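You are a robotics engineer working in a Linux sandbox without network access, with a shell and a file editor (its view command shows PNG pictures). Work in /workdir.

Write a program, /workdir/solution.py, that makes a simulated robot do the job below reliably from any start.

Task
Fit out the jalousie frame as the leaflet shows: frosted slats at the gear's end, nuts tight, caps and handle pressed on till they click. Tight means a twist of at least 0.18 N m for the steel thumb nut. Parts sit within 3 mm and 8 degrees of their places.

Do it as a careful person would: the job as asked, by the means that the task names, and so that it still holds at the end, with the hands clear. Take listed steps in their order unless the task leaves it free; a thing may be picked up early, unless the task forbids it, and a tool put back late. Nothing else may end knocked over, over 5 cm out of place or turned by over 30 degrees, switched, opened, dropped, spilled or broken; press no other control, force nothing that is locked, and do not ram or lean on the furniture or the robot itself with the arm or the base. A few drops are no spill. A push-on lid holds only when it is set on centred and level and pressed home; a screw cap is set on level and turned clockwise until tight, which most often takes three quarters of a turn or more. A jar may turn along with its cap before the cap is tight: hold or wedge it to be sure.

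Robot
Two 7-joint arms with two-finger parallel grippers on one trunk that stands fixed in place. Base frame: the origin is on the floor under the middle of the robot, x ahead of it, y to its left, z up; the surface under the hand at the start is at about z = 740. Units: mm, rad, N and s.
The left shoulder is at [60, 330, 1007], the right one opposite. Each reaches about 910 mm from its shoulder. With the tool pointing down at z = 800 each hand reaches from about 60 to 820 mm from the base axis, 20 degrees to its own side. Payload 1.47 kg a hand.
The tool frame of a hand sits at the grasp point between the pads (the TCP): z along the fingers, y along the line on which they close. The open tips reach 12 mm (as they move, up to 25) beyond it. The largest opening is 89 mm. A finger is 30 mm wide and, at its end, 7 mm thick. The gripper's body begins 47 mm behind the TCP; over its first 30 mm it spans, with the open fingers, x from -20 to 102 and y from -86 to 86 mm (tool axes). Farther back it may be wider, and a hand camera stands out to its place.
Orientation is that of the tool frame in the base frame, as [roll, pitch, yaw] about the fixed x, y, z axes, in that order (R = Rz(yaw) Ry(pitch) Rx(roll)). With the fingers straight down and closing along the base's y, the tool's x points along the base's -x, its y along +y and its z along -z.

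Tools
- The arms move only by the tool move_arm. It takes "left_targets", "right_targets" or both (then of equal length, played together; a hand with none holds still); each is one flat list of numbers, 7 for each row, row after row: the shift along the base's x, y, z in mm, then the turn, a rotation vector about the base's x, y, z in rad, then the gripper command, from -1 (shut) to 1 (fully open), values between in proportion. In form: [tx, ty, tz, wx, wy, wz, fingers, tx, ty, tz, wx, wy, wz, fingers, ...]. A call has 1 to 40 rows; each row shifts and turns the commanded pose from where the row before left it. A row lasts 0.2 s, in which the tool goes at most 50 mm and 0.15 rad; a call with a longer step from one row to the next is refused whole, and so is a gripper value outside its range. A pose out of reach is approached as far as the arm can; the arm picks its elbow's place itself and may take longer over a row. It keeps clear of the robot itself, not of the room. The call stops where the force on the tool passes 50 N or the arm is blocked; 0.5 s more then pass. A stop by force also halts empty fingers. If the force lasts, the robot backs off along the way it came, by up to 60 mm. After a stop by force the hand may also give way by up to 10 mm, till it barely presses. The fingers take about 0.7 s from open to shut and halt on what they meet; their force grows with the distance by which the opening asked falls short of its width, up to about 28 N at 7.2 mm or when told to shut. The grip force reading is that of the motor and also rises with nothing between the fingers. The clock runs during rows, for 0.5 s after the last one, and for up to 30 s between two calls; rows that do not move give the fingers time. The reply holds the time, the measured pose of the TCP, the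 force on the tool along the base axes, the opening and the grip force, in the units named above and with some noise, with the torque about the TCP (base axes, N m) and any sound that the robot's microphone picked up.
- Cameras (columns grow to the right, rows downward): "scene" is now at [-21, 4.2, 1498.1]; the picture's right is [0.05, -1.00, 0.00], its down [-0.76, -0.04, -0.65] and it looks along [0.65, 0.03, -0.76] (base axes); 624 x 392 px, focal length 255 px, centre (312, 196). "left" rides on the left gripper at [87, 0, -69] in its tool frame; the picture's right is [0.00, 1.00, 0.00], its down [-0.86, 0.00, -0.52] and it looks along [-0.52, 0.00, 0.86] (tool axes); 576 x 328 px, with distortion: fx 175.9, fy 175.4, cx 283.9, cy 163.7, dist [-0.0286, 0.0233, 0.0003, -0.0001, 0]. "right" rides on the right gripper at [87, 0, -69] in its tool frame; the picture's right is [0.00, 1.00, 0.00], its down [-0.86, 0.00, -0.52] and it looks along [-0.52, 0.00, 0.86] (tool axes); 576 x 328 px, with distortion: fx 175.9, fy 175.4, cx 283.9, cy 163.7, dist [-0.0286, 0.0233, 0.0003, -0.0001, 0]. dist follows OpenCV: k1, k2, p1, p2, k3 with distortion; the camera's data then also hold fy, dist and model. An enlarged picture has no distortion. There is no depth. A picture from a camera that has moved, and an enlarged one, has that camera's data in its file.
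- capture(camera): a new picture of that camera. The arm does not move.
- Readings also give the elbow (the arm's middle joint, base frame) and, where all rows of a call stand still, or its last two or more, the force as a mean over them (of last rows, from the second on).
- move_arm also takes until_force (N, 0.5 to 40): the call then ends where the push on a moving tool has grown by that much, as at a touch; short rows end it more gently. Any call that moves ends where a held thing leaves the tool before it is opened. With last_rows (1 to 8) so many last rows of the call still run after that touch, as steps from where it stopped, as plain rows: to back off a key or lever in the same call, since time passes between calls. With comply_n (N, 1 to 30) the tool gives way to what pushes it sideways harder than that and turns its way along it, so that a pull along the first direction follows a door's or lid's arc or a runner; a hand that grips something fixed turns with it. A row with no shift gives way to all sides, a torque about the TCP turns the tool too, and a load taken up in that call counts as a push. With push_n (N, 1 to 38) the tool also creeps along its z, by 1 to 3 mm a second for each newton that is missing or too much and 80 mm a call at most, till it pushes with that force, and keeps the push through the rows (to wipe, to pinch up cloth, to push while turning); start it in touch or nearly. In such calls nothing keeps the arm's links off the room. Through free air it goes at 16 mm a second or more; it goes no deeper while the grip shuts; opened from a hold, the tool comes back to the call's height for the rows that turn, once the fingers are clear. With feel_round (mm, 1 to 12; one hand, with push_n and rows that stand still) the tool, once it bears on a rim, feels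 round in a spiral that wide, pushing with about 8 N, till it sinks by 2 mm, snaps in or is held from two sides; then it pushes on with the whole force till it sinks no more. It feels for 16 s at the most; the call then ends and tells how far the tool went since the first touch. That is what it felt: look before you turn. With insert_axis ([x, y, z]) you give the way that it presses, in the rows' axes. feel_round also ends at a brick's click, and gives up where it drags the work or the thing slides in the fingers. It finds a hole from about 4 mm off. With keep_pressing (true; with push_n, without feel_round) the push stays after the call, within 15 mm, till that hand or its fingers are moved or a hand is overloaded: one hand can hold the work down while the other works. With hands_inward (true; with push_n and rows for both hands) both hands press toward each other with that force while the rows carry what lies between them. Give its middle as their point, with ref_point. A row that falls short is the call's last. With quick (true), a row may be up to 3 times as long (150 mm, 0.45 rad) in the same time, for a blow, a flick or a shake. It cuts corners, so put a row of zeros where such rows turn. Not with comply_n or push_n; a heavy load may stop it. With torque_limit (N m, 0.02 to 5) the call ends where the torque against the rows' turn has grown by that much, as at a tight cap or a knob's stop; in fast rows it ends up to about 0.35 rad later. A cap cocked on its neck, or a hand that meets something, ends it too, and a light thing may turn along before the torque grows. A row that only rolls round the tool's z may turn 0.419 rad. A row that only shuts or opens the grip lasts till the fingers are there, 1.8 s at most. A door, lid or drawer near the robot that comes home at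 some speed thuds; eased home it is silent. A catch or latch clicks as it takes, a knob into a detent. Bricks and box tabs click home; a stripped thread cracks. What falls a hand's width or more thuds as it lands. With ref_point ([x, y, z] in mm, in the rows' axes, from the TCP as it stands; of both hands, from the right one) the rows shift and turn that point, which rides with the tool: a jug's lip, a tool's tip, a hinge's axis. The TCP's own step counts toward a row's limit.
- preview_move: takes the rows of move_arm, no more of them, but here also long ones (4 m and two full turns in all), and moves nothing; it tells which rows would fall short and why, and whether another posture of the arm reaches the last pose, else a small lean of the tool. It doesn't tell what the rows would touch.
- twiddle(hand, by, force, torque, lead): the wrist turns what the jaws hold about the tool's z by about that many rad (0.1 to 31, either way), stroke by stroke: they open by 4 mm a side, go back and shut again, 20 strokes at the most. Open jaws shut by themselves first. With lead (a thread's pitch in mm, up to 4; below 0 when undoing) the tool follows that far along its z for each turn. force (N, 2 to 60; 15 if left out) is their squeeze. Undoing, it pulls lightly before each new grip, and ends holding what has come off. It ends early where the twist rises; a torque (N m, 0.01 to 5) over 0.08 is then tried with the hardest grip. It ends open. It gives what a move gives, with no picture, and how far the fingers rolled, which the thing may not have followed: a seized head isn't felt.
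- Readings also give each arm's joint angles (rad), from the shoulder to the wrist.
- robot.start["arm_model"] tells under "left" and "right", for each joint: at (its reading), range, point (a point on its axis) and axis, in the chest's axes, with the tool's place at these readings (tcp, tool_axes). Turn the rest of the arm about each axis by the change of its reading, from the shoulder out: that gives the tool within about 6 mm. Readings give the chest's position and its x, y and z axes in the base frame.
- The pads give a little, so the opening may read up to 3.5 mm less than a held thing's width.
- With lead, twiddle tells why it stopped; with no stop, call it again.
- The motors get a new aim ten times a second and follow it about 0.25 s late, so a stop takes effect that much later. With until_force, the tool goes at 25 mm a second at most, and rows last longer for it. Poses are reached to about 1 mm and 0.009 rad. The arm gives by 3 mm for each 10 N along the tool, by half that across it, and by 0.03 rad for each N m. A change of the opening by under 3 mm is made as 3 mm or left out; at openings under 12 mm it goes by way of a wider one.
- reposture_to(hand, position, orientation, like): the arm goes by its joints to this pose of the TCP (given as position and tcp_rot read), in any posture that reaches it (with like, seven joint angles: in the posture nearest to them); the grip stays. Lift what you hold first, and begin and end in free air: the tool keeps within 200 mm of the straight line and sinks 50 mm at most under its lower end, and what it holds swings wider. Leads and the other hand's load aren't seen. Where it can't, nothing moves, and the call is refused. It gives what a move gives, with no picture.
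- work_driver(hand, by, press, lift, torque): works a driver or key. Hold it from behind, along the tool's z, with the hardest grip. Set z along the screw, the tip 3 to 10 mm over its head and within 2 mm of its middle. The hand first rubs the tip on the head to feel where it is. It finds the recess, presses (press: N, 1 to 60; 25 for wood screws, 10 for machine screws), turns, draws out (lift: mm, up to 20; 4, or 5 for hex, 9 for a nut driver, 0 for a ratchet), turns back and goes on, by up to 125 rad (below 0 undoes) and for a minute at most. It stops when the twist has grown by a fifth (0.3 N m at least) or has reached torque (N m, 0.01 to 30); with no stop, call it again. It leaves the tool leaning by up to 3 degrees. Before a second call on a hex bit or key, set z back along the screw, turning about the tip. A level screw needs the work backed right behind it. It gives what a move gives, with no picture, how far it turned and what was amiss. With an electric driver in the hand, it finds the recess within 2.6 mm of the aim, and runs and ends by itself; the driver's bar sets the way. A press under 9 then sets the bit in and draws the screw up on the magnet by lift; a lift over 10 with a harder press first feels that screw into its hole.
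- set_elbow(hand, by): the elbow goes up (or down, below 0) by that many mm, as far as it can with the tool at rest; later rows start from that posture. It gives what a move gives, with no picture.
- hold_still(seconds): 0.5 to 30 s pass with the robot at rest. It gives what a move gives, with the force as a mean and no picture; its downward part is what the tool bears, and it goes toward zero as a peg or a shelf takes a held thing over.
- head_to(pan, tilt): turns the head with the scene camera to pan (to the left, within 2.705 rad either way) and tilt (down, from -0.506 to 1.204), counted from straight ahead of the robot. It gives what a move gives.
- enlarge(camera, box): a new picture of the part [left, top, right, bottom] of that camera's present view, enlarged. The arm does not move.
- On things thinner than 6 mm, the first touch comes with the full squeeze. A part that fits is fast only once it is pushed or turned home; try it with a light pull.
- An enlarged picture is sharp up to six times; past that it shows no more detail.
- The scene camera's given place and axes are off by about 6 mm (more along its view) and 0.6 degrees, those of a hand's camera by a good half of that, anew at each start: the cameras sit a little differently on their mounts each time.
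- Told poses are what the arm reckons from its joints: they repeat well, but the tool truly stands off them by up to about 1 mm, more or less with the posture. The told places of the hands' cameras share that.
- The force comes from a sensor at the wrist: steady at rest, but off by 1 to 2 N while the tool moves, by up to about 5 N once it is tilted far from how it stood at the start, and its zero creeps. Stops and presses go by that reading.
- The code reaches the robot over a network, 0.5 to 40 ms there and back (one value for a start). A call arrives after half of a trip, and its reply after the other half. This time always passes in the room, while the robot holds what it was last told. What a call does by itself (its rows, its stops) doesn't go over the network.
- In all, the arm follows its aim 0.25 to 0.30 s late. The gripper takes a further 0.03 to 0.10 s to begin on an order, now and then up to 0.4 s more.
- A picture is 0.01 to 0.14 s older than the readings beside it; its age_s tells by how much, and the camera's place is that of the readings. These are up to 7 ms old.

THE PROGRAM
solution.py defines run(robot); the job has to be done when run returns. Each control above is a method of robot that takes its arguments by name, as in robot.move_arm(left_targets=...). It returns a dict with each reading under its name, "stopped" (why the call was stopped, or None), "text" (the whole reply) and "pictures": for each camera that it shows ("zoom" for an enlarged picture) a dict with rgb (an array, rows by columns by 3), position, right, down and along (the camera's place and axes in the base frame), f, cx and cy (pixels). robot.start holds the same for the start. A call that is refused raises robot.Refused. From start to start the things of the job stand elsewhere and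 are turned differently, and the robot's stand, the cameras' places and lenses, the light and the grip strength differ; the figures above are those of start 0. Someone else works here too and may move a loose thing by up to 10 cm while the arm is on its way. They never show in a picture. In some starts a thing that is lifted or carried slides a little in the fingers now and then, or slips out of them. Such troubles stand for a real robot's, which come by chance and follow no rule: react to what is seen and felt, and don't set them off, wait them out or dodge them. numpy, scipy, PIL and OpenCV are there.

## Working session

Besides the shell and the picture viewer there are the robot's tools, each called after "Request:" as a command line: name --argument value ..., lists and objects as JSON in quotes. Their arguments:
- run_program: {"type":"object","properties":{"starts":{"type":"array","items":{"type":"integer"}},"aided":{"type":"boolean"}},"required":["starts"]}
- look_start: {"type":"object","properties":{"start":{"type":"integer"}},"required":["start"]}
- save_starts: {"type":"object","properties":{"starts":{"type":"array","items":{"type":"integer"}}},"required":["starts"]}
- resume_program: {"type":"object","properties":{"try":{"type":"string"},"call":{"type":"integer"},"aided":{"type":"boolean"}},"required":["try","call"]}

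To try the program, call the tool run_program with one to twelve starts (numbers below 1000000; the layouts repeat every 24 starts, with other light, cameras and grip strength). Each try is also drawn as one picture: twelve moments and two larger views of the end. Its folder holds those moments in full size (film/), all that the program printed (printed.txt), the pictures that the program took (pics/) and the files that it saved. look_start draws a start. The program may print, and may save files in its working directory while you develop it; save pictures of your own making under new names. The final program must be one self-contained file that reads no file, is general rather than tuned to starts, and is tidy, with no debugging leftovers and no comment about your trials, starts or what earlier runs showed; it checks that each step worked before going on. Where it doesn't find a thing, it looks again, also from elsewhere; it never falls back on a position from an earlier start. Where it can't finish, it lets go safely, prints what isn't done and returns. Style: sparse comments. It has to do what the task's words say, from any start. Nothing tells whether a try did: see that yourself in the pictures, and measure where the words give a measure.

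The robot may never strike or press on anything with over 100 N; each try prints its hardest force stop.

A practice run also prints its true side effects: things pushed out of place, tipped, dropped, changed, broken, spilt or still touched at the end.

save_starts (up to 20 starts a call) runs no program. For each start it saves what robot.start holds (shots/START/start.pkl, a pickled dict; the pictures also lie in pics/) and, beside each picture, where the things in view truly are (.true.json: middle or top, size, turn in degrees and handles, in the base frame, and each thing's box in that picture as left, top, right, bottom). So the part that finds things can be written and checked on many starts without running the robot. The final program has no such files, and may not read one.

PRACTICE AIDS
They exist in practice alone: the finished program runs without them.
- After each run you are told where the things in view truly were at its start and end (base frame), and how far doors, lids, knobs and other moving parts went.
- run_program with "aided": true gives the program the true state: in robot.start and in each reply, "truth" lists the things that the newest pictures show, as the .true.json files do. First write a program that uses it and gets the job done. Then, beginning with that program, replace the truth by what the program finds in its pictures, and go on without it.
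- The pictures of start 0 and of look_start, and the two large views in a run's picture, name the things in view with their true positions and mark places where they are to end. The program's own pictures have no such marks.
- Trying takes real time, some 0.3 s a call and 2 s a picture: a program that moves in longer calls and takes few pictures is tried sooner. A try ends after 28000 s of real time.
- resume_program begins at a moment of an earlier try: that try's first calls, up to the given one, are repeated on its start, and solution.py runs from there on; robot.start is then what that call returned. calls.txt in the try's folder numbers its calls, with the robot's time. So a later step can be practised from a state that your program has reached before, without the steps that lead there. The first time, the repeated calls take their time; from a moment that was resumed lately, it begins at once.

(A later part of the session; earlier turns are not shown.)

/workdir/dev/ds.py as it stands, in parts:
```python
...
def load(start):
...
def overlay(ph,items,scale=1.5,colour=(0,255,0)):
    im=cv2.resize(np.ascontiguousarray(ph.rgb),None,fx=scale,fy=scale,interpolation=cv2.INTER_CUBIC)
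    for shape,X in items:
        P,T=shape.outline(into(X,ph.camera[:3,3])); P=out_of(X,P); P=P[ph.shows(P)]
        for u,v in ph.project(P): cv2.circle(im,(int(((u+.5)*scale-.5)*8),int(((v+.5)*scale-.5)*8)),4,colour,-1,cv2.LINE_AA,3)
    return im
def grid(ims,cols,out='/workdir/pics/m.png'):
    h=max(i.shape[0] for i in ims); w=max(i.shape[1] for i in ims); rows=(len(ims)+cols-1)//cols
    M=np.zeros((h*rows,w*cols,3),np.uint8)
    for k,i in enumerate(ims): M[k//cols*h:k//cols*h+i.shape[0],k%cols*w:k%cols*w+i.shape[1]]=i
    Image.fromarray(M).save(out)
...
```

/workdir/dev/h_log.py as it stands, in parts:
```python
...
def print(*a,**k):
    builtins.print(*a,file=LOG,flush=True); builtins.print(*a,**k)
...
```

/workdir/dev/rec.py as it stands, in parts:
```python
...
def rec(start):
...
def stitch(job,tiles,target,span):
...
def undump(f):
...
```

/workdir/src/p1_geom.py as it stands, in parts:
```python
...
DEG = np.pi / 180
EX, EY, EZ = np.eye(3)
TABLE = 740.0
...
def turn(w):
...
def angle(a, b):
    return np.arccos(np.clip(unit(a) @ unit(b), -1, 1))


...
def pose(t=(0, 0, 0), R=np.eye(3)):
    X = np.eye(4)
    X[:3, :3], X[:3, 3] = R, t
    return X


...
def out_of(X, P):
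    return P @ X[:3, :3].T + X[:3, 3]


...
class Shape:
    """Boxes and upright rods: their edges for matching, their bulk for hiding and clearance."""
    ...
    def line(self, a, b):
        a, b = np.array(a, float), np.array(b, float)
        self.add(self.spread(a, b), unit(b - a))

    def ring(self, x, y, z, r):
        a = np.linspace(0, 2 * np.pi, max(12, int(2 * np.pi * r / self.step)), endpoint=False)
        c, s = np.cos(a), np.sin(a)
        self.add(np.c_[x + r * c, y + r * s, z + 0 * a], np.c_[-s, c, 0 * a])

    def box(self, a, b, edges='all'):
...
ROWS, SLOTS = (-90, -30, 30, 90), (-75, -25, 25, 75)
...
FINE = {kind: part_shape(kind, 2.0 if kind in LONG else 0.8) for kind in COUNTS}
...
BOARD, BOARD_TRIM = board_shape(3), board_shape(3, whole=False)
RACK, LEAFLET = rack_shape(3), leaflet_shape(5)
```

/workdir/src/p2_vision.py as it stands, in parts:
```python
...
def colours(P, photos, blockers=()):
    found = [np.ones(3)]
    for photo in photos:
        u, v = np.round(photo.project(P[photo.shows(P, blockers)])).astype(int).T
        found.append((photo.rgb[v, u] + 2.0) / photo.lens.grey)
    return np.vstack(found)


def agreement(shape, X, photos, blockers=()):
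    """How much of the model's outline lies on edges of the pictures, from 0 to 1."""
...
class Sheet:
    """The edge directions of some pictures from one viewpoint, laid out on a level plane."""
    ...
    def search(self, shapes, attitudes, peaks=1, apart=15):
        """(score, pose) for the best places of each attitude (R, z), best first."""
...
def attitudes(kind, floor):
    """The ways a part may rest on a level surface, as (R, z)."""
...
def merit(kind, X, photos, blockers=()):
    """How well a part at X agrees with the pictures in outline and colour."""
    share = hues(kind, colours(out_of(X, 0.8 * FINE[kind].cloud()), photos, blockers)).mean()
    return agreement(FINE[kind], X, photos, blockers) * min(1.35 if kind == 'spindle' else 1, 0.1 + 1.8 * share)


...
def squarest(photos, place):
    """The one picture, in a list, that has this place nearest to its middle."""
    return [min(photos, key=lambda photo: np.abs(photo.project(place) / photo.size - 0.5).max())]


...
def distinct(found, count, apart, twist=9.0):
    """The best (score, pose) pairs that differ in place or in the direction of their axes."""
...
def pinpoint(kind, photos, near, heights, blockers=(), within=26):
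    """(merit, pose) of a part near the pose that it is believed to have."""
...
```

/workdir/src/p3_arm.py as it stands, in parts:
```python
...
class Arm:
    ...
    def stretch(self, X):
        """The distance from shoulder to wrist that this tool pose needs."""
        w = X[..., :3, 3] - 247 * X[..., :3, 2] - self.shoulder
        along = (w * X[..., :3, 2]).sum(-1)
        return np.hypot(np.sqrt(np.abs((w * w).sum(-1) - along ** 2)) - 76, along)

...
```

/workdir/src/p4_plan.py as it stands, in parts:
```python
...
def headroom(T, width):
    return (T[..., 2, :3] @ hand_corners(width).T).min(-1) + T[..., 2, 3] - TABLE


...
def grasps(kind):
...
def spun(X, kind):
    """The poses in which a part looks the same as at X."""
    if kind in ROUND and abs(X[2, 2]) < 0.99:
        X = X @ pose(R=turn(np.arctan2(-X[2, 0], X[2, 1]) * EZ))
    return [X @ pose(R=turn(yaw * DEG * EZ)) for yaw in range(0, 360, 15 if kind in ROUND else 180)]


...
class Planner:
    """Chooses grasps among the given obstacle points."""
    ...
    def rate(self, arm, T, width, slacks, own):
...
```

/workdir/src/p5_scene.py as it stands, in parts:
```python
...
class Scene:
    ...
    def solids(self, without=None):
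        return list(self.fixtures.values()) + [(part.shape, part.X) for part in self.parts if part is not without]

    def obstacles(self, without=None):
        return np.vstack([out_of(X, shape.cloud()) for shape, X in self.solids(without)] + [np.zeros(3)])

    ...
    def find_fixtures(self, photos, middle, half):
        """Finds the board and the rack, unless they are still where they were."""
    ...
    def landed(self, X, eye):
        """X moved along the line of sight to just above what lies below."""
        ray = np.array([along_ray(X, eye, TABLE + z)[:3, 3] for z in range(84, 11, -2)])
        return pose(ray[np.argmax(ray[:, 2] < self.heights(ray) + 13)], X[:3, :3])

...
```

```bash
cd /workdir && cat dev/h_log.py dev/lg.sh dev/rec.py dev/t_scan.py dev/t_flip.py dev/t_ex.py; ls runs | tail -30; ls dev
```

```text
import time, builtins
np.set_printoptions(precision=2,suppress=True,linewidth=200)
LOG=open('log.txt','w')
def print(*a,**k):
    builtins.print(*a,file=LOG,flush=True); builtins.print(*a,**k)
def note(self,*a): builtins.print('[%6.1f %3d cpu %3.0f]'%(self.readings['t'],NCALL[0],time.process_time()),*a,file=LOG,flush=True)
Link.note=note
Scene.note=lambda self,*a: self.link.note(*a)
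_call=Link.call
NCALL=[0]
def call(self,name,**a):
    try: r=_call(self,name,**a)
    except Trouble as e:
        self.note('    < REFUSED',e); raise
    NCALL[0]+=1
    if (r['stopped'] and 'as much as was asked' not in r['stopped']) or 'out of reach' in r['text'] or 'heard' in r['text']:
        self.note('    <',name,{k:v for k,v in a.items() if 'targets' not in k and k not in('like','position','orientation','insert_axis')},'|',' / '.join(l for l in r['text'].splitlines() if not l.startswith(('left_','right_','chest','head pan','left joints','right joints','t:')))[:500])
    return r
Link.call=call
import pickle
def _ph(p): return dict(png=cv2.imencode('.png',p.rgb)[1],f=p.f,centre=p.centre,told=p.told,error=p.lens.error.copy(),grey=p.lens.grey,blockers=[(s.boxes,s.rods,X) for s,X in p.blockers])
def dump(self,tag,photos,**k):
    pickle.dump(dict(k,photos=[_ph(p) for p in photos],fix={n:v[1] for n,v in self.fixtures.items()},parts=[(p.kind,p.X,p.score,p.frosted,p.fitted) for p in self.parts],frames=[a.frame for a in self.arms]),open('d%04d_%s_%s.pkl'%(NCALL[0],tag,k.get('kind')),'wb'))
Scene.dump=dump
#!/bin/bash
# compact log view
grep -v identify /workdir/runs/$1/log.txt | grep -v "^      " | sed -E 's/ cpu +[0-9]+\]/]/; s/ +/ /g; s/([0-9]\.[0-9]{2})[0-9]+/\1/g' | cut -c1-${W:-170}
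from ds import *
import json
class Fake:
    Refused=RuntimeError
    def __init__(s): s.start=pickle.load(open('/workdir/shots/0/start.pkl','rb'))
VERB=[int(os.environ.get('V',0))]
def note(self,*a):
    if VERB[0]: print('[%3.0f]'%time.process_time(),*a,flush=True)
Scene.note=note
def rec(start):
    d=pickle.load(open(sorted(glob.glob(f'/workdir/runs/*_start{start}/data.pkl'))[-1],'rb'))
    job=Job(Fake()); L={'scene':job.lens,'left':job.left.lens,'right':job.right.lens}
    for k,(e,g) in d['lens'].items(): L[k].error,L[k].grey=e,g
    job.fixtures={'frame':(FRAME,d['fix']['frame']),'leaflet':(LEAFLET,d['fix']['leaflet'])}
    def ph(x):
        p=dict(x['pic']); p['rgb']=cv2.imdecode(p['rgb'],1)
        bl=[(hand_shape(w),X) for X,w in x['hands'].values()] if x['cam']=='scene' else [(hand_outline(x['hands'][x['cam']][1]),x['hands'][x['cam']][0])]
        return Photo(p,L[x['cam']],bl)
    d['get']=lambda tag:[ph(x) for x in d['data'] if x['tag']==tag]
    d['tags']=list(dict.fromkeys(x['tag'] for x in d['data']))
    d['T']=json.load(open(f'/workdir/dev/truth{start%24}.json'))['T']
    return job,d
def report(job,T):
    for k in COUNTS:
        Tk=[x for x in T if NAMES.get(x['name'])==k]; o=[]
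        for p in [p for p in job.parts if p.kind==k]:
            e=[norm(np.array(x['centre'])-p.place) for x in Tk]; t=Tk[np.argmin(e)]
            o.append('%.2f%s%s'%(p.score,'*%.0f'%min(e)+('(t%.0f/%d)'%(p.tilt/DEG,t['tilt']) if abs(p.tilt/DEG-t['tilt'])>6 else '') if min(e)<22 else 'FALSE(%.0f,%.0f)'%tuple(p.place[:2]),' COLOUR' if k=='slat' and p.frosted!=('frost' in t['name']) else ''))
        print('  ',k,*o,'MISSING'*(len(o)<len(Tk)),end=';')
    print(flush=True)
def stitch(job,tiles,target,span):
    t0=tiles[0]; q=into(t0.told,np.array(target,float)); W,H=t0.size
    f=min(W*q[2]/span,6*255); c=np.array([W,H])/2-f*q[:2]/q[2]
    u,v=np.meshgrid(np.arange(W)+.5,np.arange(H)+.5); x=(u-c[0])/f; y=(v-c[1])/f
    out=np.zeros((H,W,3),np.uint8); best=np.full((H,W),9.)
    for t in tiles:
        U=(t.centre[0]+t.f*x).astype(np.float32); V=(t.centre[1]+t.f*y).astype(np.float32)
        d=np.maximum(np.abs(U/t.size[0]-.5),np.abs(V/t.size[1]-.5)); m=d<best; best[m]=d[m]
        out[m]=cv2.remap(t.rgb,U,V,cv2.INTER_CUBIC,borderMode=cv2.BORDER_REPLICATE)[m]
    R=t0.told[:3,:3]
    return Photo(dict(rgb=out,f=f,cx=c[0],cy=c[1],right=R[:,0],down=R[:,1],along=R[:,2],position=t0.told[:3,3]),t0.lens,t0.blockers)
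Scene.dump=lambda *a,**k:None
def undump(f):
    d=pickle.load(open(f,'rb')); job=Job(Fake()); ph=[]
    for p in d['photos']:
        L=Lens(); L.error,L.grey=p['error'],p['grey']; R=p['told'][:3,:3]; bl=[]
        for boxes,rods,X in p['blockers']:
            s=Shape(10); s.boxes,s.rods=boxes,rods; bl.append((s,X))
        ph.append(Photo(dict(rgb=cv2.imdecode(p['png'],1),f=p['f'],cx=p['centre'][0]+.5,cy=p['centre'][1]+.5,right=R[:,0],down=R[:,1],along=R[:,2],position=p['told'][:3,3]),L,bl))
    job.fixtures={n:({'frame':FRAME,'leaflet':LEAFLET,'board':BOARD,'rack':RACK}[n],X) for n,X in d['fix'].items()}
    for k,X,sc,fr,fit in d['parts']:
        job.parts.append(Part(k,X,sc,fr)); job.parts[-1].fitted=fit
    job.left.frame,job.right.frame=d['frames']
    return job,ph,d
from rec import *
for s in map(int,sys.argv[1:]):
    job,d=rec(s); t=time.time(); tiles=d['get']('tile')
    middle,half=out_of(job.frame,np.array([-20,-20,0])),np.array([400,675])
    job.find_fixtures(tiles,middle,half); t1=time.time()-t
    tiles+=[stitch(job,tiles,X[:3,3],520) for shape,X in job.fixtures.values() if shape in(BOARD,RACK)]
    job.scan(tiles,middle,half)
    e=lambda n,m:job.fixtures[n][1][:2,3]-[x for x in d['T'] if x['name']==m][0]['centre'][:2] if n in job.fixtures else None
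    print(s,'%.0f/%.0fs'%(t1,time.time()-t),'rack',e('rack','slat holder'),'board',e('board','fittings board')); report(job,d['T'])
from rec import *
job,ph,d=undump('/workdir/runs/021_start52/d0575_examine_cap.pkl')
job.parts=[p for p in job.parts if p.fitted]
arm=job.right
for kind,(x,y),ways in (('cap',(-90,-145),[(180,0),(90,0)]),('nut',(-45,-200),[(180,0),(76,0)]),('handle',(-85,-200),[(180,0)]),('housing',(-85,-200),[(180,0),(90,0),(90,9)]),('spindle',(-85,-200),[(90,0)])):
    G=arm.frame@pose([x,y,SEATS[kind]],turn((kind=='handle')*np.pi/2*EZ))
    for w in ways:
      for yaw,place in((20,[450,-400]),(110,[450,-400]),(250,[760,-560])):
        part=Part(kind,laid(kind,np.array(place,float),turn(yaw*DEG*EZ)@tilted(*w),TABLE)); job.parts.append(part); t=time.time()
        f,final=job.choose(part,arm,arm,[(0,G)]); job.parts.remove(part)
        print(kind,w,yaw,final,None if not f else 'cost %.1f leans %.0f/%.0f w%d tilt-> %.0f'%(f[0],angle(f[2].T[:3,2],-EZ)/DEG,angle(f[3].T[:3,2],-EZ)/DEG,f[1].width,angle((f[3].T@inverse(f[1].tool))[:3,2],EZ)/DEG),'%.0fs'%(time.time()-t),flush=True)
from rec import *
for f in sys.argv[1:]:
    job,ph,d=undump(f); k=d['kind']; oth=job.solids(job.parts[d['part']]); t=time.time()
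    sc,X=pinpoint(k,ph,d['near'],job.heights,oth); t=time.time()-t
    e=norm(X[:3,3]-d['X'][:3,3])
    if e>0.4 or abs(sc-d['score'])>0.03 or t>8 or os.environ.get('ALL'): print(f.split('runs/')[-1],'%.2f->%.2f'%(d['score'],sc),'%.1f mm'%e,X[:3,3],'t%.0f'%(angle(X[:3,2],EZ)/DEG),'%.0fs'%t,flush=True)
016_start0
016_start1
016_start4
016_start5
017_start0
017_start17
017_start4
017_start5
018_start0
018_start16
019_start24
019_start27
019_start28
019_start29
019_start31
019_start34
019_start36
019_start37
019_start39
019_start40
019_start41
019_start43
020_start48
020_start49
021_start48
021_start52
022_start48
022_start50
022_start51
022_start52
bench.py
cal.py
cal0.pkl
cal1.pkl
cal10.pkl
cal11.pkl
cal2.pkl
cal3.pkl
cal4.pkl
cal5.pkl
cal6.pkl
cal7.pkl
cal8.pkl
cal9.pkl
dimfit.py
ds.py
fit_big.py
fit_frame.py
fit_parts.py
frame_par.pkl
h_base.py
h_collect.py
h_log.py
h_mech.py
h_mech2.py
h_rec.py
h_refuse.py
h_survey.py
kin.py
lg.sh
lib0.py
mont.py
pic.py
rec.py
t_bar.py
t_cal.py
t_close.py
t_col.py
t_dims.py
t_ex.py
t_far.py
t_flip.py
t_fr.py
t_frame0.py
t_h.py
t_h2.py
t_ik.py
t_inv.py
t_leaf.py
t_list.py
t_plan.py
t_scan.py
t_seed.py
t_show.py
t_sp.py
t_spot.py
t_table.py
t_view.py
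t_where.py
tri.py
truth0.json
truth1.json
truth10.json
truth11.json
truth12.json
truth13.json
truth14.json
truth15.json
truth16.json
truth17.json
truth18.json
truth19.json
truth2.json
truth3.json
truth4.json
truth5.json
truth6.json
truth7.json
truth8.json
truth9.json
vis.py
```

View /workdir/start0/pics/000_scene.png

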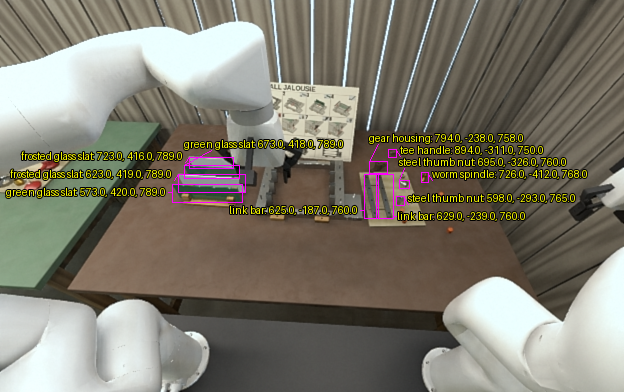

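```bash
cd /workdir && ls runs/022_start48/*handle*; dev/lg.sh 022_start48 | tail -30; cat dev/ds.py | head -30; python3 - <<'E'
import json
for i in range(20):
    T=json.load(open(f'/workdir/dev/truth{i}.json'))['T']
    print(i,'; '.join('%s %s t%d'%(x['name'].split()[-1][:4],[round(c) for c in x['centre'][:2]],x.get('tilt',0)) for x in T if x['name'] in('tee handle','worm spindle','gear housing','steel thumb nut') or 'cap' in x['name'] or 'frame' in x['name']))
E
```

```text
runs/022_start48/d0059_examine_handle.pkl
runs/022_start48/d0835_examine_handle.pkl
runs/022_start48/d0843_examine_handle.pkl
runs/022_start48/d0867_examine_handle.pkl
runs/022_start48/d0875_examine_handle.pkl
runs/022_start48/d0899_examine_handle.pkl
runs/022_start48/d0907_examine_handle.pkl
runs/022_start48/d0931_examine_handle.pkl
runs/022_start48/d0939_examine_handle.pkl
runs/022_start48/d0963_examine_handle.pkl
runs/022_start48/d0971_examine_handle.pkl
runs/022_start48/d0995_examine_handle.pkl
runs/022_start48/d1003_examine_handle.pkl
runs/022_start48/d1027_examine_handle.pkl
runs/022_start48/d1035_examine_handle.pkl
Trying again: there is no way to grip the handle.
[1703.4 875] examine handle 0.51 [ 895.1 -310.39 749.65] [-0.24 0.07 -0. ] 112.0
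Trying again: there is no way to grip the handle.
[1717.9 892] survey 
[1729.9 899] examine handle 0.58 [ 895.31 -310.45 749.65] [ 0.21 -0.06 -0. ] 112.0
Trying again: there is no way to grip the handle.
[1749.8 907] examine handle 0.5 [ 895.12 -310.46 749.65] [-0.19 -0.01 0. ] 112.0
Trying again: there is no way to grip the handle.
[1768.8 924] survey 
[1779.4 931] examine handle 0.6 [ 895.54 -310.43 749.65] [ 0.42 0.02 -0. ] 112.0
Trying again: there is no way to grip the handle.
[1795.7 939] examine handle 0.53 [ 895.14 -310.46 749.65] [-0.4 -0.02 0. ] 112.0
Trying again: there is no way to grip the handle.
[1811.5 956] survey 
[1824.0 963] examine handle 0.59 [ 895.18 -310.39 749.65] [0.04 0.06 0. ] 112.0
Trying again: there is no way to grip the handle.
[1841.2 971] examine handle 0.5 [ 895.09 -310.55 749.65] [-0.09 -0.16 0. ] 112.0
Trying again: there is no way to grip the handle.
[1858.3 988] survey 
[1870.2 995] examine handle 0.61 [ 895.16 -310.35 749.65] [0.07 0.2 0. ] 112.0
Trying again: there is no way to grip the handle.
[1885.8 1003] examine handle 0.51 [ 895.08 -310.63 749.65] [-0.07 -0.27 -0. ] 112.0
Trying again: there is no way to grip the handle.
[1899.4 1020] survey 
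[1911.4 1027] examine handle 0.53 [ 895.25 -310.34 749.65] [0.17 0.29 0. ] 112.0
Trying again: there is no way to grip the handle.
[1929.8 1035] examine handle 0.51 [ 895.08 -310.55 749.65] [-0.17 -0.21 -0. ] 112.0
Trying again: there is no way to grip the handle.
[1946.7 1052] survey 
Stopped: the handle could not be fitted. Not done: handle.
import pickle, glob, sys, time, os
_src=''.join(open('/workdir/src/'+f).read() for f in sorted(os.listdir('/workdir/src')) if f.startswith('p') and f.endswith('.py'))
exec(compile(_src,'src','exec'))
sys.path.insert(0,'/workdir/dev')
from PIL import Image
np.set_printoptions(precision=2,suppress=True,linewidth=170)
def load(start):
    f=sorted(glob.glob(f'/workdir/runs/01[0-2]_start{start}/data.pkl'))[-1]
    d=pickle.load(open(f,'rb')); lens={c:Lens() for c in('left','right','scene')}
    for x in d['data']:
        p=dict(x['pic']); p['rgb']=cv2.imdecode(p['rgb'],1)
        x['ph']=Photo(p,lens[x['cam']],[(hand_outline(x['width']),x['X'])] if x['cam']!='scene' else [])
    d['lens']=lens
    d['get']=lambda tag,cam=None:[x['ph'] for x in d['data'] if x['tag']==tag and cam in(None,x['cam'])]
    return d
def overlay(ph,items,scale=1.5,colour=(0,255,0)):
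    im=cv2.resize(np.ascontiguousarray(ph.rgb),None,fx=scale,fy=scale,interpolation=cv2.INTER_CUBIC)
    for shape,X in items:
        P,T=shape.outline(into(X,ph.camera[:3,3])); P=out_of(X,P); P=P[ph.shows(P)]
        for u,v in ph.project(P): cv2.circle(im,(int(((u+.5)*scale-.5)*8),int(((v+.5)*scale-.5)*8)),4,colour,-1,cv2.LINE_AA,3)
    return im
def grid(ims,cols,out='/workdir/pics/m.png'):
    h=max(i.shape[0] for i in ims); w=max(i.shape[1] for i in ims); rows=(len(ims)+cols-1)//cols
    M=np.zeros((h*rows,w*cols,3),np.uint8)
    for k,i in enumerate(ims): M[k//cols*h:k//cols*h+i.shape[0],k%cols*w:k%cols*w+i.shape[1]]=i
    Image.fromarray(M).save(out)
NAMES={'worm spindle':'spindle','gear housing':'housing','keeper cap':'cap','steel thumb nut':'nut','tee handle':'handle','link bar':'bar','frosted glass slat':'slat','green glass slat':'slat'}
0 spin [726, -412] t0; hous [794, -238] t8; cap [555, -296] t0; cap [513, -299] t0; cap [651, -465] t0; cap [487, -453] t0; nut [598, -293] t0; nut [695, -326] t77; hand [894, -311] t112
1 spin [575, -490] t0; hous [458, -485] t0; cap [657, -370] t0; cap [561, -372] t0; cap [754, -507] t0; cap [541, -431] t0; nut [700, -370] t0; nut [693, -517] t76; hand [799, -391] t112
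2 spin [404, -261] t0; hous [807, -342] t0; cap [592, -327] t0; cap [453, -238] t0; cap [519, -393] t0; cap [577, -449] t0; nut [637, -330] t76; nut [664, -508] t76; hand [747, -469] t112
3 spin [715, -210] t0; hous [850, -586] t0; cap [638, -430] t0; cap [581, -363] t0; cap [638, -466] t0; cap [509, -405] t0; nut [707, -416] t76; nut [700, -575] t76; hand [779, -454] t93
4 spin [613, -284] t81; hous [913, -404] t0; cap [607, -420] t0; cap [490, -436] t0; cap [549, -526] t0; cap [427, -376] t0; nut [650, -420] t0; nut [641, -515] t76; hand [677, -568] t112
5 spin [871, -402] t90; hous [722, -145] t0; cap [608, -364] t0; cap [578, -338] t0; cap [539, -476] t0; cap [439, -370] t0; nut [660, -365] t76; nut [670, -457] t76; hand [777, -395] t92
6 spin [520, -240] t90; hous [830, -515] t0; cap [607, -370] t0; cap [419, -310] t0; cap [576, -425] t0; cap [516, -397] t0; nut [649, -390] t80; nut [631, -500] t76; hand [745, -494] t112
7 spin [582, -185] t81; hous [926, -246] t0; cap [607, -320] t0; cap [408, -171] t0; cap [666, -459] t0; cap [437, -424] t0; nut [650, -320] t0; nut [683, -503] t76; hand [767, -457] t112
8 spin [502, -249] t0; hous [681, -142] t0; cap [575, -326] t0; cap [399, -271] t0; cap [662, -453] t0; cap [364, -338] t0; nut [650, -320] t0; nut [651, -420] t77; hand [699, -351] t112
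9 spin [880, -330] t0; hous [750, -420] t0; cap [607, -420] t0; cap [466, -371] t0; cap [607, -470] t0; cap [556, -568] t0; nut [650, -420] t0; nut [678, -524] t76; hand [682, -596] t112
10 spin [435, -424] t0; hous [697, -198] t0; cap [629, -390] t0; cap [446, -310] t0; cap [632, -457] t0; cap [465, -506] t0; nut [672, -390] t0; nut [610, -508] t76; hand [743, -439] t0
11 spin [884, -432] t0; hous [698, -490] t0; cap [611, -311] t0; cap [471, -200] t0; cap [622, -366] t0; cap [411, -303] t0; nut [654, -307] t0; nut [658, -357] t0; hand [716, -366] t115
12 spin [505, -205] t0; hous [849, -360] t7; cap [418, -183] t0; cap [420, -231] t0; cap [603, -381] t89; cap [501, -283] t0; nut [654, -297] t0; nut [693, -452] t76; hand [744, -360] t92
13 spin [762, -413] t0; hous [810, -100] t0; cap [654, -285] t0; cap [577, -225] t0; cap [635, -433] t0; cap [543, -368] t0; nut [700, -270] t0; nut [685, -419] t76; hand [741, -331] t92
14 spin [493, -192] t0; hous [849, -266] t0; cap [607, -320] t0; cap [421, -313] t0; cap [594, -479] t0; cap [505, -353] t0; nut [650, -320] t0; nut [667, -502] t76; hand [725, -406] t104
15 spin [680, -74] t0; hous [909, -195] t0; cap [607, -270] t0; cap [480, -233] t0; cap [566, -331] t0; cap [476, -287] t0; nut [650, -270] t0; nut [708, -345] t61; hand [875, -333] t112
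16 spin [698, 20] t0; hous [730, -141] t0; cap [602, -335] t0; cap [448, -269] t0; cap [608, -394] t0; cap [518, -380] t0; nut [650, -320] t0; nut [587, -441] t76; hand [649, -496] t112
17 spin [435, -237] t0; hous [882, -361] t0; cap [623, -208] t0; cap [556, -181] t89; cap [504, -225] t0; cap [487, -359] t0; nut [666, -208] t0; nut [649, -335] t76; hand [774, -223] t112
18 spin [860, -451] t0; hous [745, -139] t0; cap [607, -320] t0; cap [556, -238] t0; cap [607, -370] t0; cap [471, -382] t0; nut [703, -338] t76; nut [650, -370] t0; hand [703, -469] t112
19 spin [647, -426] t0; hous [434, -60] t0; cap [656, -307] t0; cap [565, -280] t0; cap [602, -334] t0; cap [474, -241] t0; nut [699, -306] t0; nut [701, -355] t0; hand [757, -439] t112
```

```bash
cd /workdir/dev && cat > t_farh.py <<'E'
from rec import *
job,ph,d=undump('/workdir/runs/022_start48/d1003_examine_handle.pkl')
arm=job.right; part=job.parts[d['part']]; part.X=d['X']
print(part.X, job.fixtures['leaflet'][1], job.frame, arm.shoulder)
grid([overlay(p,[(part.shape,part.X)],1.2) for p in ph],2)
pl=Planner(job.obstacles(part))
own=np.vstack([part.points - rise * EZ for rise in (0, 10, 20)])
rows=[]
for a in (0,-12,12,-24,24):
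  for g in grasps('handle'):
    for X in spun(part.X,'handle'):
        T=X@g.tool; m=out_of(X,g.middle); Q=turn(a*DEG*EZ); T=pose(m+Q@(T[:3,3]-m),Q@T[:3,:3])
        if headroom(T,g.width)>0.4 and abs(T[2,1])<0.45:
            rows.append((arm.stretch(T),a,g.width,angle(T[:3,2],-EZ)/DEG,T))
rows.sort(key=lambda r:r[0])
for r in rows[:25]: print('%.0f skew %d w %d lean %.0f'%r[:4],r[4][:3,2],r[4][:3,0],pl.rate(arm,r[4],r[2],(26,18,12,7),own)[::2])
E
OMP_NUM_THREADS=1 python3 t_farh.py
```

```text
[[  -0.98    0.07    0.18  895.08]
 [   0.19    0.37    0.91 -310.63]
 [   0.      0.93   -0.37  749.65]
 [   0.      0.      0.      1.  ]] [[  0.88   0.04   0.48 848.59]
 [ -0.03   1.    -0.04  88.05]
 [ -0.48   0.02   0.88 740.04]
 [  0.     0.     0.     1.  ]] [[  1.    -0.    -0.   655.44]
 [  0.     1.    -0.    75.57]
 [  0.     0.     1.   740.02]
 [  0.     0.     0.     1.  ]] [  59.73 -330.11 1006.9 ]
663 skew -24 w 16 lean 63 [ 0.51  0.73 -0.45] [0.26 0.37 0.89] (inf, 0)
663 skew -24 w 16 lean 68 [ 0.53  0.76 -0.37] [0.21 0.31 0.93] (inf, 0)
663 skew -24 w 16 lean 63 [ 0.51  0.73 -0.45] [0.26 0.37 0.89] (inf, 0)
663 skew -24 w 16 lean 63 [ 0.51  0.73 -0.45] [0.26 0.37 0.89] (inf, 0)
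663 skew -24 w 16 lean 68 [ 0.53  0.76 -0.37] [0.21 0.31 0.93] (inf, 0)
664 skew -24 w 16 lean 68 [ 0.53  0.76 -0.37] [0.21 0.31 0.93] (inf, 0)
664 skew -24 w 16 lean 58 [ 0.49  0.69 -0.53] [0.3  0.43 0.85] (inf, 0)
664 skew -24 w 16 lean 58 [ 0.49  0.69 -0.53] [0.3  0.43 0.85] (inf, 0)
665 skew -24 w 16 lean 58 [ 0.49  0.69 -0.53] [0.3  0.43 0.85] (inf, 0)
665 skew -24 w 48 lean 68 [ 0.53  0.76 -0.37] [0.21 0.31 0.93] (np.float64(inf), 18)
665 skew -24 w 48 lean 63 [ 0.51  0.73 -0.45] [0.26 0.37 0.89] (np.float64(inf), 18)
665 skew -24 w 48 lean 63 [ 0.51  0.73 -0.45] [0.26 0.37 0.89] (np.float64(inf), 18)
665 skew -24 w 48 lean 68 [ 0.53  0.76 -0.37] [0.21 0.31 0.93] (np.float64(inf), 18)
666 skew -24 w 48 lean 58 [ 0.49  0.69 -0.53] [0.3  0.43 0.85] (np.float64(inf), 18)
666 skew -24 w 48 lean 58 [ 0.49  0.69 -0.53] [0.3  0.43 0.85] (np.float64(inf), 18)
666 skew -24 w 16 lean 53 [ 0.46  0.65 -0.6 ] [0.35 0.49 0.8 ] (inf, 0)
667 skew -24 w 16 lean 53 [ 0.46  0.65 -0.6 ] [0.35 0.49 0.8 ] (inf, 0)
667 skew -24 w 16 lean 53 [ 0.46  0.65 -0.6 ] [0.35 0.49 0.8 ] (inf, 0)
668 skew -24 w 48 lean 53 [ 0.46  0.65 -0.6 ] [0.35 0.49 0.8 ] (np.float64(inf), 18)
669 skew -24 w 48 lean 53 [ 0.46  0.65 -0.6 ] [0.35 0.49 0.8 ] (np.float64(inf), 18)
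670 skew -24 w 16 lean 48 [ 0.43  0.61 -0.67] [0.38 0.55 0.74] (inf, 0)
671 skew -24 w 16 lean 48 [ 0.43  0.61 -0.67] [-0.38 -0.55 -0.74] (inf, 0)
671 skew -24 w 16 lean 48 [ 0.43  0.61 -0.67] [0.38 0.55 0.74] (inf, 0)
671 skew -24 w 16 lean 48 [ 0.43  0.61 -0.67] [-0.38 -0.55 -0.74] (inf, 0)
671 skew -24 w 16 lean 48 [ 0.43  0.61 -0.67] [0.38 0.55 0.74] (inf, 0)
```

View /workdir/pics/m.png

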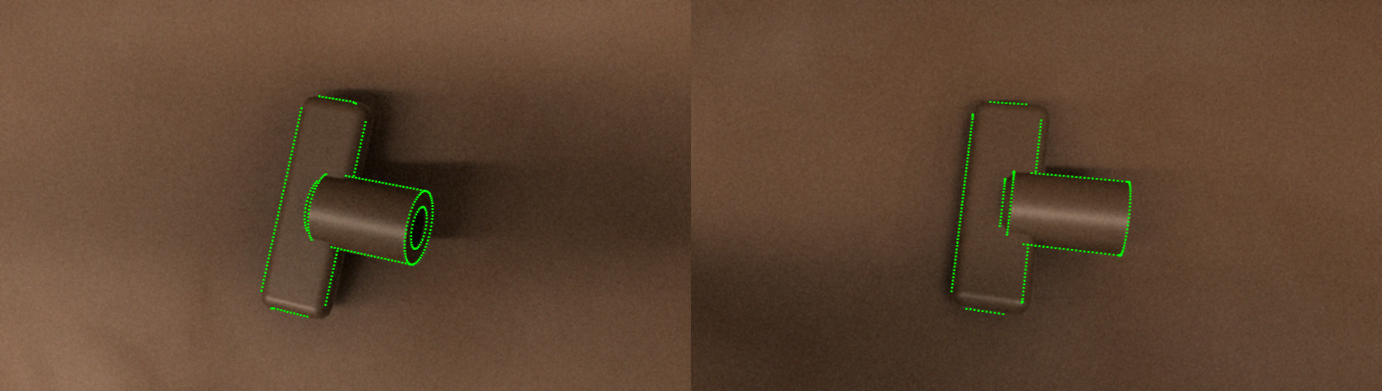

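```bash
cd /workdir && for r in runs/01[3-8]_* runs/02*; do f=$r/log.txt; [ -f $f ] || f=$r/printed.txt; echo "$r picks $(grep -c '\] grip\|^grip' $f) slips $(grep -c 'slipped' $f) $(grep 'slipped' $f | sed -E 's/.*the ([a-z]+) has.*/\1/' | tr '\n' ' ')"; done; grep -h -B2 "has slipped" runs/02*/log.txt | cut -c1-230 | head -50
```

```text
runs/013_start0 picks 0 slips 0 
runs/014_start0 picks 0 slips 0 
runs/015_start0 picks 0 slips 0 
runs/016_start0 picks 17 slips 0 
runs/016_start1 picks 21 slips 0 
runs/016_start4 picks 26 slips 0 
runs/016_start5 picks 23 slips 0 
runs/017_start0 picks 3 slips 0 
runs/017_start17 picks 7 slips 0 
runs/017_start4 picks 8 slips 0 
runs/017_start5 picks 11 slips 0 
runs/018_start0 picks 0 slips 0 
runs/018_start16 picks 0 slips 0 
runs/020_start48 picks 4 slips 0 
runs/020_start49 picks 20 slips 0 
runs/021_start48 picks 14 slips 0 
runs/021_start52 picks 13 slips 1 cap 
runs/022_start48 picks 22 slips 3 slat bar nut 
runs/022_start50 picks 23 slips 2 cap nut 
runs/022_start51 picks 25 slips 4 bar nut nut nut 
runs/022_start52 picks 8 slips 0 
[ 697.4 416 cpu 170] grip 15.6 15 [ 0.44 -0.29 -0.28] [-0.3 -0.2  0.1]
[ 705.6 421 cpu 170]     < move_arm {} | heard: thud / stopped in row 4 (right hand): the held thing left the tool; the commanded pose is now the measured one
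Trying again: the cap has slipped.
--
[ 229.3 111 cpu 117] grip 4.8 5 [ 0.08  0.15 -0.39] [ 0.6 -0.1  0.3]
[ 232.0 113 cpu 117]     < move_arm {} | stopped in row 5 (left hand): the held thing left the tool; the commanded pose is now the measured one
Trying again: the slat has slipped.
--
[ 513.3 262 cpu 166] grip 17.9 18 [ 0.42 -0.04 -0.29] [-0.1 -0.2 -0.1]
[ 517.6 265 cpu 166]     < move_arm {} | heard: thud / stopped in row 2 (right hand): the held thing left the tool; the commanded pose is now the measured one
Trying again: the bar has slipped.
--
[1122.5 668 cpu 233] grip 25.5 25 [0.56 0.47 0.02] [-0.1  0.  -0.1]
[1127.2 671 cpu 233]     < reposture_to {'hand': 'right'} | stopped (right hand): the held thing left the tool; the commanded pose is now the measured one
Trying again: the nut has slipped.
--
[ 683.5 392 cpu 172] grip 15.2 15 [-0.11 -0.13 -0.03] [-0.1 -0.8  0.2]
[ 686.0 394 cpu 172]     < move_arm {} | stopped in row 4 (right hand): the held thing left the tool; the commanded pose is now the measured one
Trying again: the cap has slipped.
--
[1364.6 746 cpu 252] grip 25.8 25 [0.21 0.67 0.29] [ 0.7 -0.7  0.1]
[1367.6 748 cpu 252]     < move_arm {} | stopped in row 6 (right hand): the held thing left the tool; the commanded pose is now the measured one
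Trying again: the nut has slipped.
--
[ 440.3 224 cpu 135] grip 18.0 18 [-0.19  0.43 -0.01] [ 0.   0.5 -0.1]
[ 442.6 226 cpu 135]     < move_arm {} | stopped in row 3 (right hand): the held thing left the tool; the commanded pose is now the measured one
Trying again: the bar has slipped.
--
[1300.9 718 cpu 232] grip 25.9 25 [-0.18  0.2   0.07] [-0.1  0.9  0. ]
[1303.7 720 cpu 232]     < move_arm {} | stopped in row 5 (right hand): the held thing left the tool; the commanded pose is now the measured one
Trying again: the nut has slipped.
--
[1370.2 776 cpu 252]     < REFUSED reposture_to was refused: it found no way there; nothing moved
[1371.3 777 cpu 252]     < reposture_to {'hand': 'right'} | stopped (right hand): the held thing left the tool; the commanded pose is now the measured one
Trying again: the nut has slipped.
--
[1401.2 798 cpu 258] grip 15.1 15 [-0.4   0.08 -0.25] [-0.4  0.7  0.3]
[1404.2 800 cpu 258]     < move_arm {} | stopped in row 6 (right hand): the held thing left the tool; the commanded pose is now the measured one
Trying again: the nut has slipped.
```

```bash
cd /workdir/dev && cat > t_marks.py <<'E'
from rec import *
M=Shape(1.2); M.box([-106,-9,-4.5],[106,9,4.5],'none')
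for x in ROWS: M.ring(x,0,4.5,3.2)
E_=Shape(1.2); E_.box([-106,-9,-4.5],[106,9,4.5],'none')
for x in(-106,106):
    for z in(-4.5,4.5): E_.line([x,-9,z],[x,9,z])
def show(tag,X,ph,bl):
    c=np.median(colours(out_of(X,np.array([[x,y,4.5] for x in range(-100,101,5) for y in(-6,6)])),ph,bl),0)
    print(tag,'merit %.2f holes %.2f ends %.2f'%(merit('bar',X,ph,bl),agreement(M,X,ph,bl),agreement(E_,X,ph,bl)),'col',c,X[:3,3])
for f in sorted(glob.glob('/workdir/runs/02*/d*_examine_bar.pkl')):
    job,ph,d=undump(f); show(f[14:31],d['X'],ph,job.solids(job.parts[d['part']]))
for s in (24,27,28,29,31,34,36,37,39,40,41,43):
    job,d=rec(s); tiles=d['get']('tile')
    middle,half=out_of(job.frame,np.array([-20,-20,0])),np.array([400,675])
    job.find_fixtures(tiles,middle,half)
    tiles+=[stitch(job,tiles,X[:3,3],520) for shape,X in job.fixtures.values() if shape in(BOARD,RACK)]
    bl=list(job.fixtures.values())
    for y in (26,78):
        near=job.fixtures['board'][1]@pose([0,y,20.5]); ph=squarest(tiles,near[:3,3])
        sc,X=pinpoint('bar',ph,near,job.heights,bl,12); show('%d true'%s,X,ph,bl); bl.append((FINE['bar'],X))
    known=[(BOARD_TRIM if sh is BOARD else sh,X) for sh,X in bl]
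    sheet=Sheet(tiles,middle+10*EZ,half+[60,0],1.6,130,known)
    for _,X in distinct(sheet.search([(FINE['bar'],np.eye(4))],attitudes('bar',TABLE),3),10,20):
        near=job.landed(X,sheet.eye); ph=squarest(tiles,near[:3,3]); sc,X=pinpoint('bar',ph,near,job.heights,bl,25)
        if sc>0.4: show('   false',X,ph,bl)
    sys.stdout.flush()
E
OMP_NUM_THREADS=1 timeout 570 python3 t_marks.py
```

```text
021_start48/d0284 merit 0.80 holes 0.81 ends 0.61 col [0.98 0.99 1.  ] [ 625.89 -186.67  760.37]
021_start48/d0314 merit 0.79 holes 0.81 ends 0.58 col [0.98 0.99 1.  ] [ 629.81 -238.61  760.37]
021_start48/d0344 merit 0.84 holes 0.83 ends 0.71 col [1.35 1.38 1.44] [354.57  75.49 744.5 ]
021_start52/d0210 merit 0.83 holes 0.86 ends 0.61 col [0.87 0.85 0.84] [ 685.54 -321.39  760.49]
021_start52/d0240 merit 0.75 holes 0.85 ends 0.65 col [0.76 0.78 0.78] [ 685.36 -368.96  760.49]
021_start52/d0270 merit 0.88 holes 0.84 ends 0.77 col [1.28 1.25 1.26] [355.07 -24.95 744.5 ]
021_start52/d0303 merit 0.51 holes 0.51 ends 0.45 col [1.03 1.01 1.02] [654.64 118.24 784.44]
022_start48/d0224 merit 0.79 holes 0.82 ends 0.62 col [1.02 1.03 1.05] [ 625.82 -186.72  760.38]
022_start48/d0254 merit 0.79 holes 0.81 ends 0.59 col [0.98 0.99 1.02] [ 629.9  -238.83  760.38]
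022_start48/d0275 merit 0.67 holes 0.79 ends 0.51 col [0.79 0.8  0.81] [ 631.82 -238.12  760.38]
022_start48/d0306 merit 0.87 holes 0.83 ends 0.65 col [0.99 1.   1.02] [355.49  74.77 744.5 ]
022_start50/d0196 merit 0.82 holes 0.81 ends 0.63 col [0.88 0.88 0.88] [ 684.69 -217.71  760.58]
022_start50/d0226 merit 0.85 holes 0.83 ends 0.54 col [0.83 0.83 0.84] [ 684.89 -269.58  760.58]
022_start50/d0256 merit 0.84 holes 0.87 ends 0.64 col [1.5  1.5  1.56] [353.56  74.73 744.5 ]
022_start50/d0269 merit 0.12 holes 0.05 ends 0.04 col [0.84 0.76 0.69] [381.12  41.23 744.5 ]
022_start50/d0293 merit 0.81 holes 0.86 ends 0.74 col [1.49 1.48 1.53] [391.44  12.66 744.5 ]
022_start50/d0326 merit 0.49 holes 0.51 ends 0.45 col [0.95 0.94 0.97] [653.98 217.73 784.43]
022_start51/d0216 merit 0.80 holes 0.76 ends 0.64 col [0.81 0.81 0.82] [ 704.85 -307.16  760.51]
022_start51/d0236 merit 0.73 holes 0.77 ends 0.00 col [0.74 0.74 0.75] [ 704.16 -306.37  760.51]
022_start51/d0266 merit 0.77 holes 0.78 ends 0.66 col [0.67 0.67 0.68] [ 708.43 -359.36  760.51]
022_start51/d0296 merit 0.90 holes 0.82 ends 0.76 col [1.4  1.42 1.47] [357.49 -22.88 744.5 ]
022_start52/d0207 merit 0.80 holes 0.83 ends 0.61 col [0.8  0.78 0.77] [ 685.38 -321.4   760.5 ]
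022_start52/d0237 merit 0.76 holes 0.86 ends 0.63 col [0.72 0.73 0.75] [ 685.31 -369.15  760.5 ]
022_start52/d0267 merit 0.80 holes 0.76 ends 0.72 col [1.24 1.21 1.2 ] [354.88 -25.75 744.5 ]
022_start52/d0280 merit 0.01 holes 0.07 ends 0.16 col [0.81 0.66 0.55] [384.56 -37.29 744.5 ]
022_start52/d0305 merit 0.76 holes 0.08 ends 0.00 col [1.18 1.11 1.01] [874.29  18.99 744.5 ]
022_start52/d0331 merit 0.77 holes 0.12 ends 0.00 col [1.17 1.09 1.  ] [873.81  -9.61 744.5 ]
022_start52/d0340 merit 0.18 holes 0.09 ends 0.15 col [0.44 0.41 0.36] [537.25 656.66 744.5 ]
022_start52/d0360 merit 0.66 holes 0.02 ends 0.35 col [1.36 1.36 1.35] [524.33 -42.3  765.35]
022_start52/d0374 merit 0.80 holes 0.00 ends 0.00 col [1. 1. 1.] [786.25 -40.88 762.08]
022_start52/d0397 merit 0.04 holes 0.06 ends 0.26 col [1.08 1.   0.84] [ 559.38 -400.44  753.2 ]
022_start52/d0421 merit 0.03 holes 0.02 ends 0.36 col [0.96 0.9  0.74] [ 659.61 -484.75  753.2 ]
022_start52/d0436 merit 0.45 holes 0.07 ends 0.56 col [0.65 0.62 0.58] [ 942.94 -300.53  744.5 ]
022_start52/d0446 merit 0.42 holes 0.06 ends 0.52 col [0.63 0.61 0.57] [ 942.12 -300.86  744.5 ]
022_start52/d0489 merit 0.45 holes 0.08 ends 0.55 col [0.58 0.55 0.52] [ 940.02 -302.09  748.35]
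022_start52/d0499 merit 0.01 holes 0.08 ends 0.05 col [0.48 0.38 0.32] [ 938.79 -275.06  744.5 ]
022_start52/d0522 merit 0.25 holes 0.06 ends 0.12 col [0.41 0.39 0.34] [536.64 656.99 742.96]
022_start52/d0540 merit 0.23 holes 0.11 ends 0.19 col [0.44 0.42 0.36] [466.1  656.74 744.5 ]
022_start52/d0563 merit 0.64 holes 0.01 ends 0.21 col [1.42 1.43 1.46] [525.19 -28.27 789.52]
022_start52/d0570 merit 0.67 holes 0.00 ends 0.00 col [1.16 1.15 1.12] [524.27 -36.32 764.65]
022_start52/d0593 merit 0.25 holes 0.07 ends 0.16 col [0.46 0.45 0.38] [503.15 656.41 744.5 ]
022_start52/d0626 merit 0.66 holes 0.02 ends 0.22 col [1.26 1.26 1.29] [525.12 -30.59 792.18]
022_start52/d0633 merit 0.51 holes 0.05 ends 0.29 col [0.67 0.56 0.49] [527.38  -9.71 792.87]
022_start52/d0639 merit 0.76 holes 0.00 ends 0.00 col [1. 1. 1.] [524.03 -32.13 764.01]
022_start52/d0673 merit 0.44 holes 0.13 ends 0.01 col [1.33 1.32 1.29] [653.36 124.8  801.31]
022_start52/d0679 merit 0.45 holes 0.11 ends 0.01 col [1.39 1.37 1.35] [650.21 124.55 801.72]
022_start52/d0699 merit 0.35 holes 0.02 ends 0.08 col [1.23 1.2  1.17] [635.24 124.49 808.89]
022_start52/d0733 merit 0.19 holes 0.05 ends 0.39 col [1.05 1.03 1.03] [683.1  129.99 784.42]
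022_start52/d0768 merit 0.84 holes 0.00 ends 0.00 col [1.39 1.43 1.5 ] [620.95 126.37 775.02]
022_start52/d0778 merit 0.61 holes 0.00 ends 0.00 col [1.13 1.12 1.13] [785.36  13.36 773.62]
022_start52/d0784 merit 0.93 holes 0.00 ends 0.00 col [1. 1. 1.] [785.39  -1.35 761.27]
24 true merit 0.57 holes 0.76 ends 0.51 col [0.68 0.69 0.72] [ 628.82 -240.54  760.67]
24 true merit 0.59 holes 0.77 ends 0.50 col [0.74 0.74 0.77] [ 624.88 -188.47  760.67]
27 true merit 0.65 holes 0.75 ends 0.50 col [0.68 0.69 0.69] [ 708.29 -360.02  760.6 ]
27 true merit 0.57 holes 0.77 ends 0.49 col [0.7 0.7 0.7] [ 704.56 -307.98  760.6 ]
   false merit 0.45 holes 0.08 ends 0.05 col [0.88 0.77 0.68] [1114.43  401.31  744.5 ]
28 true merit 0.64 holes 0.80 ends 0.49 col [0.75 0.76 0.79] [ 685.8  -367.24  760.47]
28 true merit 0.65 holes 0.81 ends 0.43 col [0.77 0.78 0.8 ] [ 685.92 -319.68  760.47]
   false merit 0.65 holes 0.15 ends 0.15 col [1.98 1.93 1.84] [879.92  -7.56 744.5 ]
29 true merit 0.65 holes 0.82 ends 0.53 col [0.73 0.76 0.8 ] [ 698.46 -285.99  760.61]
29 true merit 0.69 holes 0.82 ends 0.50 col [0.76 0.78 0.82] [ 697.49 -233.63  760.61]
   false merit 0.74 holes 0.00 ends 0.00 col [1.81 1.86 1.85] [874.18  18.72 744.5 ]
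   false merit 0.73 holes 0.00 ends 0.00 col [1.79 1.84 1.81] [872.61  73.98 744.5 ]
   false merit 0.74 holes 0.00 ends 0.00 col [1.77 1.81 1.79] [870.85 133.62 744.5 ]
31 true merit 0.58 holes 0.80 ends 0.46 col [0.76 0.79 0.86] [ 686.24 -268.9   760.6 ]
31 true merit 0.67 holes 0.80 ends 0.50 col [0.85 0.89 0.98] [ 686.2 -219.3  760.6]
   false merit 0.40 holes 0.06 ends 0.07 col [0.85 0.71 0.73] [1105.22  497.32  751.99]
   false merit 0.42 holes 0.04 ends 0.08 col [1.01 0.94 0.88] [1108.43  342.15  744.5 ]
34 true merit 0.66 holes 0.77 ends 0.47 col [0.65 0.65 0.66] [ 708.65 -339.11  760.59]
34 true merit 0.69 holes 0.79 ends 0.46 col [0.67 0.68 0.7 ] [ 708.18 -286.86  760.59]
36 true merit 0.62 holes 0.80 ends 0.56 col [0.73 0.75 0.8 ] [ 690.89 -247.29  760.55]
36 true merit 0.65 holes 0.81 ends 0.55 col [0.75 0.77 0.82] [ 692.29 -195.1   760.55]
   false merit 0.64 holes 0.30 ends 0.04 col [1.65 1.6  1.55] [854.83  -4.94 744.5 ]
37 true merit 0.64 holes 0.80 ends 0.46 col [0.76 0.81 0.87] [ 735.73 -218.54  760.43]
37 true merit 0.62 holes 0.80 ends 0.54 col [0.82 0.85 0.92] [ 735.71 -166.58  760.43]
   false merit 0.62 holes 0.00 ends 0.00 col [1.82 1.83 1.82] [916.67  30.68 744.5 ]
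39 true merit 0.61 holes 0.79 ends 0.52 col [0.71 0.72 0.76] [ 685.29 -219.62  760.6 ]
39 true merit 0.57 holes 0.80 ends 0.51 col [0.74 0.75 0.8 ] [ 685.17 -167.51  760.6 ]
   false merit 0.75 holes 0.00 ends 0.33 col [1.77 1.72 1.7 ] [856.77   9.82 744.5 ]
   false merit 0.42 holes 0.19 ends 0.37 col [1.74 1.7  1.67] [851.62 110.95 751.99]
40 true merit 0.66 holes 0.77 ends 0.42 col [0.6  0.6  0.62] [ 686.17 -268.85  760.56]
40 true merit 0.66 holes 0.75 ends 0.43 col [0.63 0.64 0.65] [ 686.12 -216.71  760.56]
   false merit 0.54 holes 0.00 ends 0.00 col [1.61 1.59 1.57] [868.79 -47.45 744.5 ]
41 true merit 0.58 holes 0.80 ends 0.52 col [0.75 0.8  0.88] [ 701.94 -157.35  760.45]
41 true merit 0.65 holes 0.80 ends 0.62 col [0.78 0.82 0.91] [ 702.28 -105.26  760.45]
```

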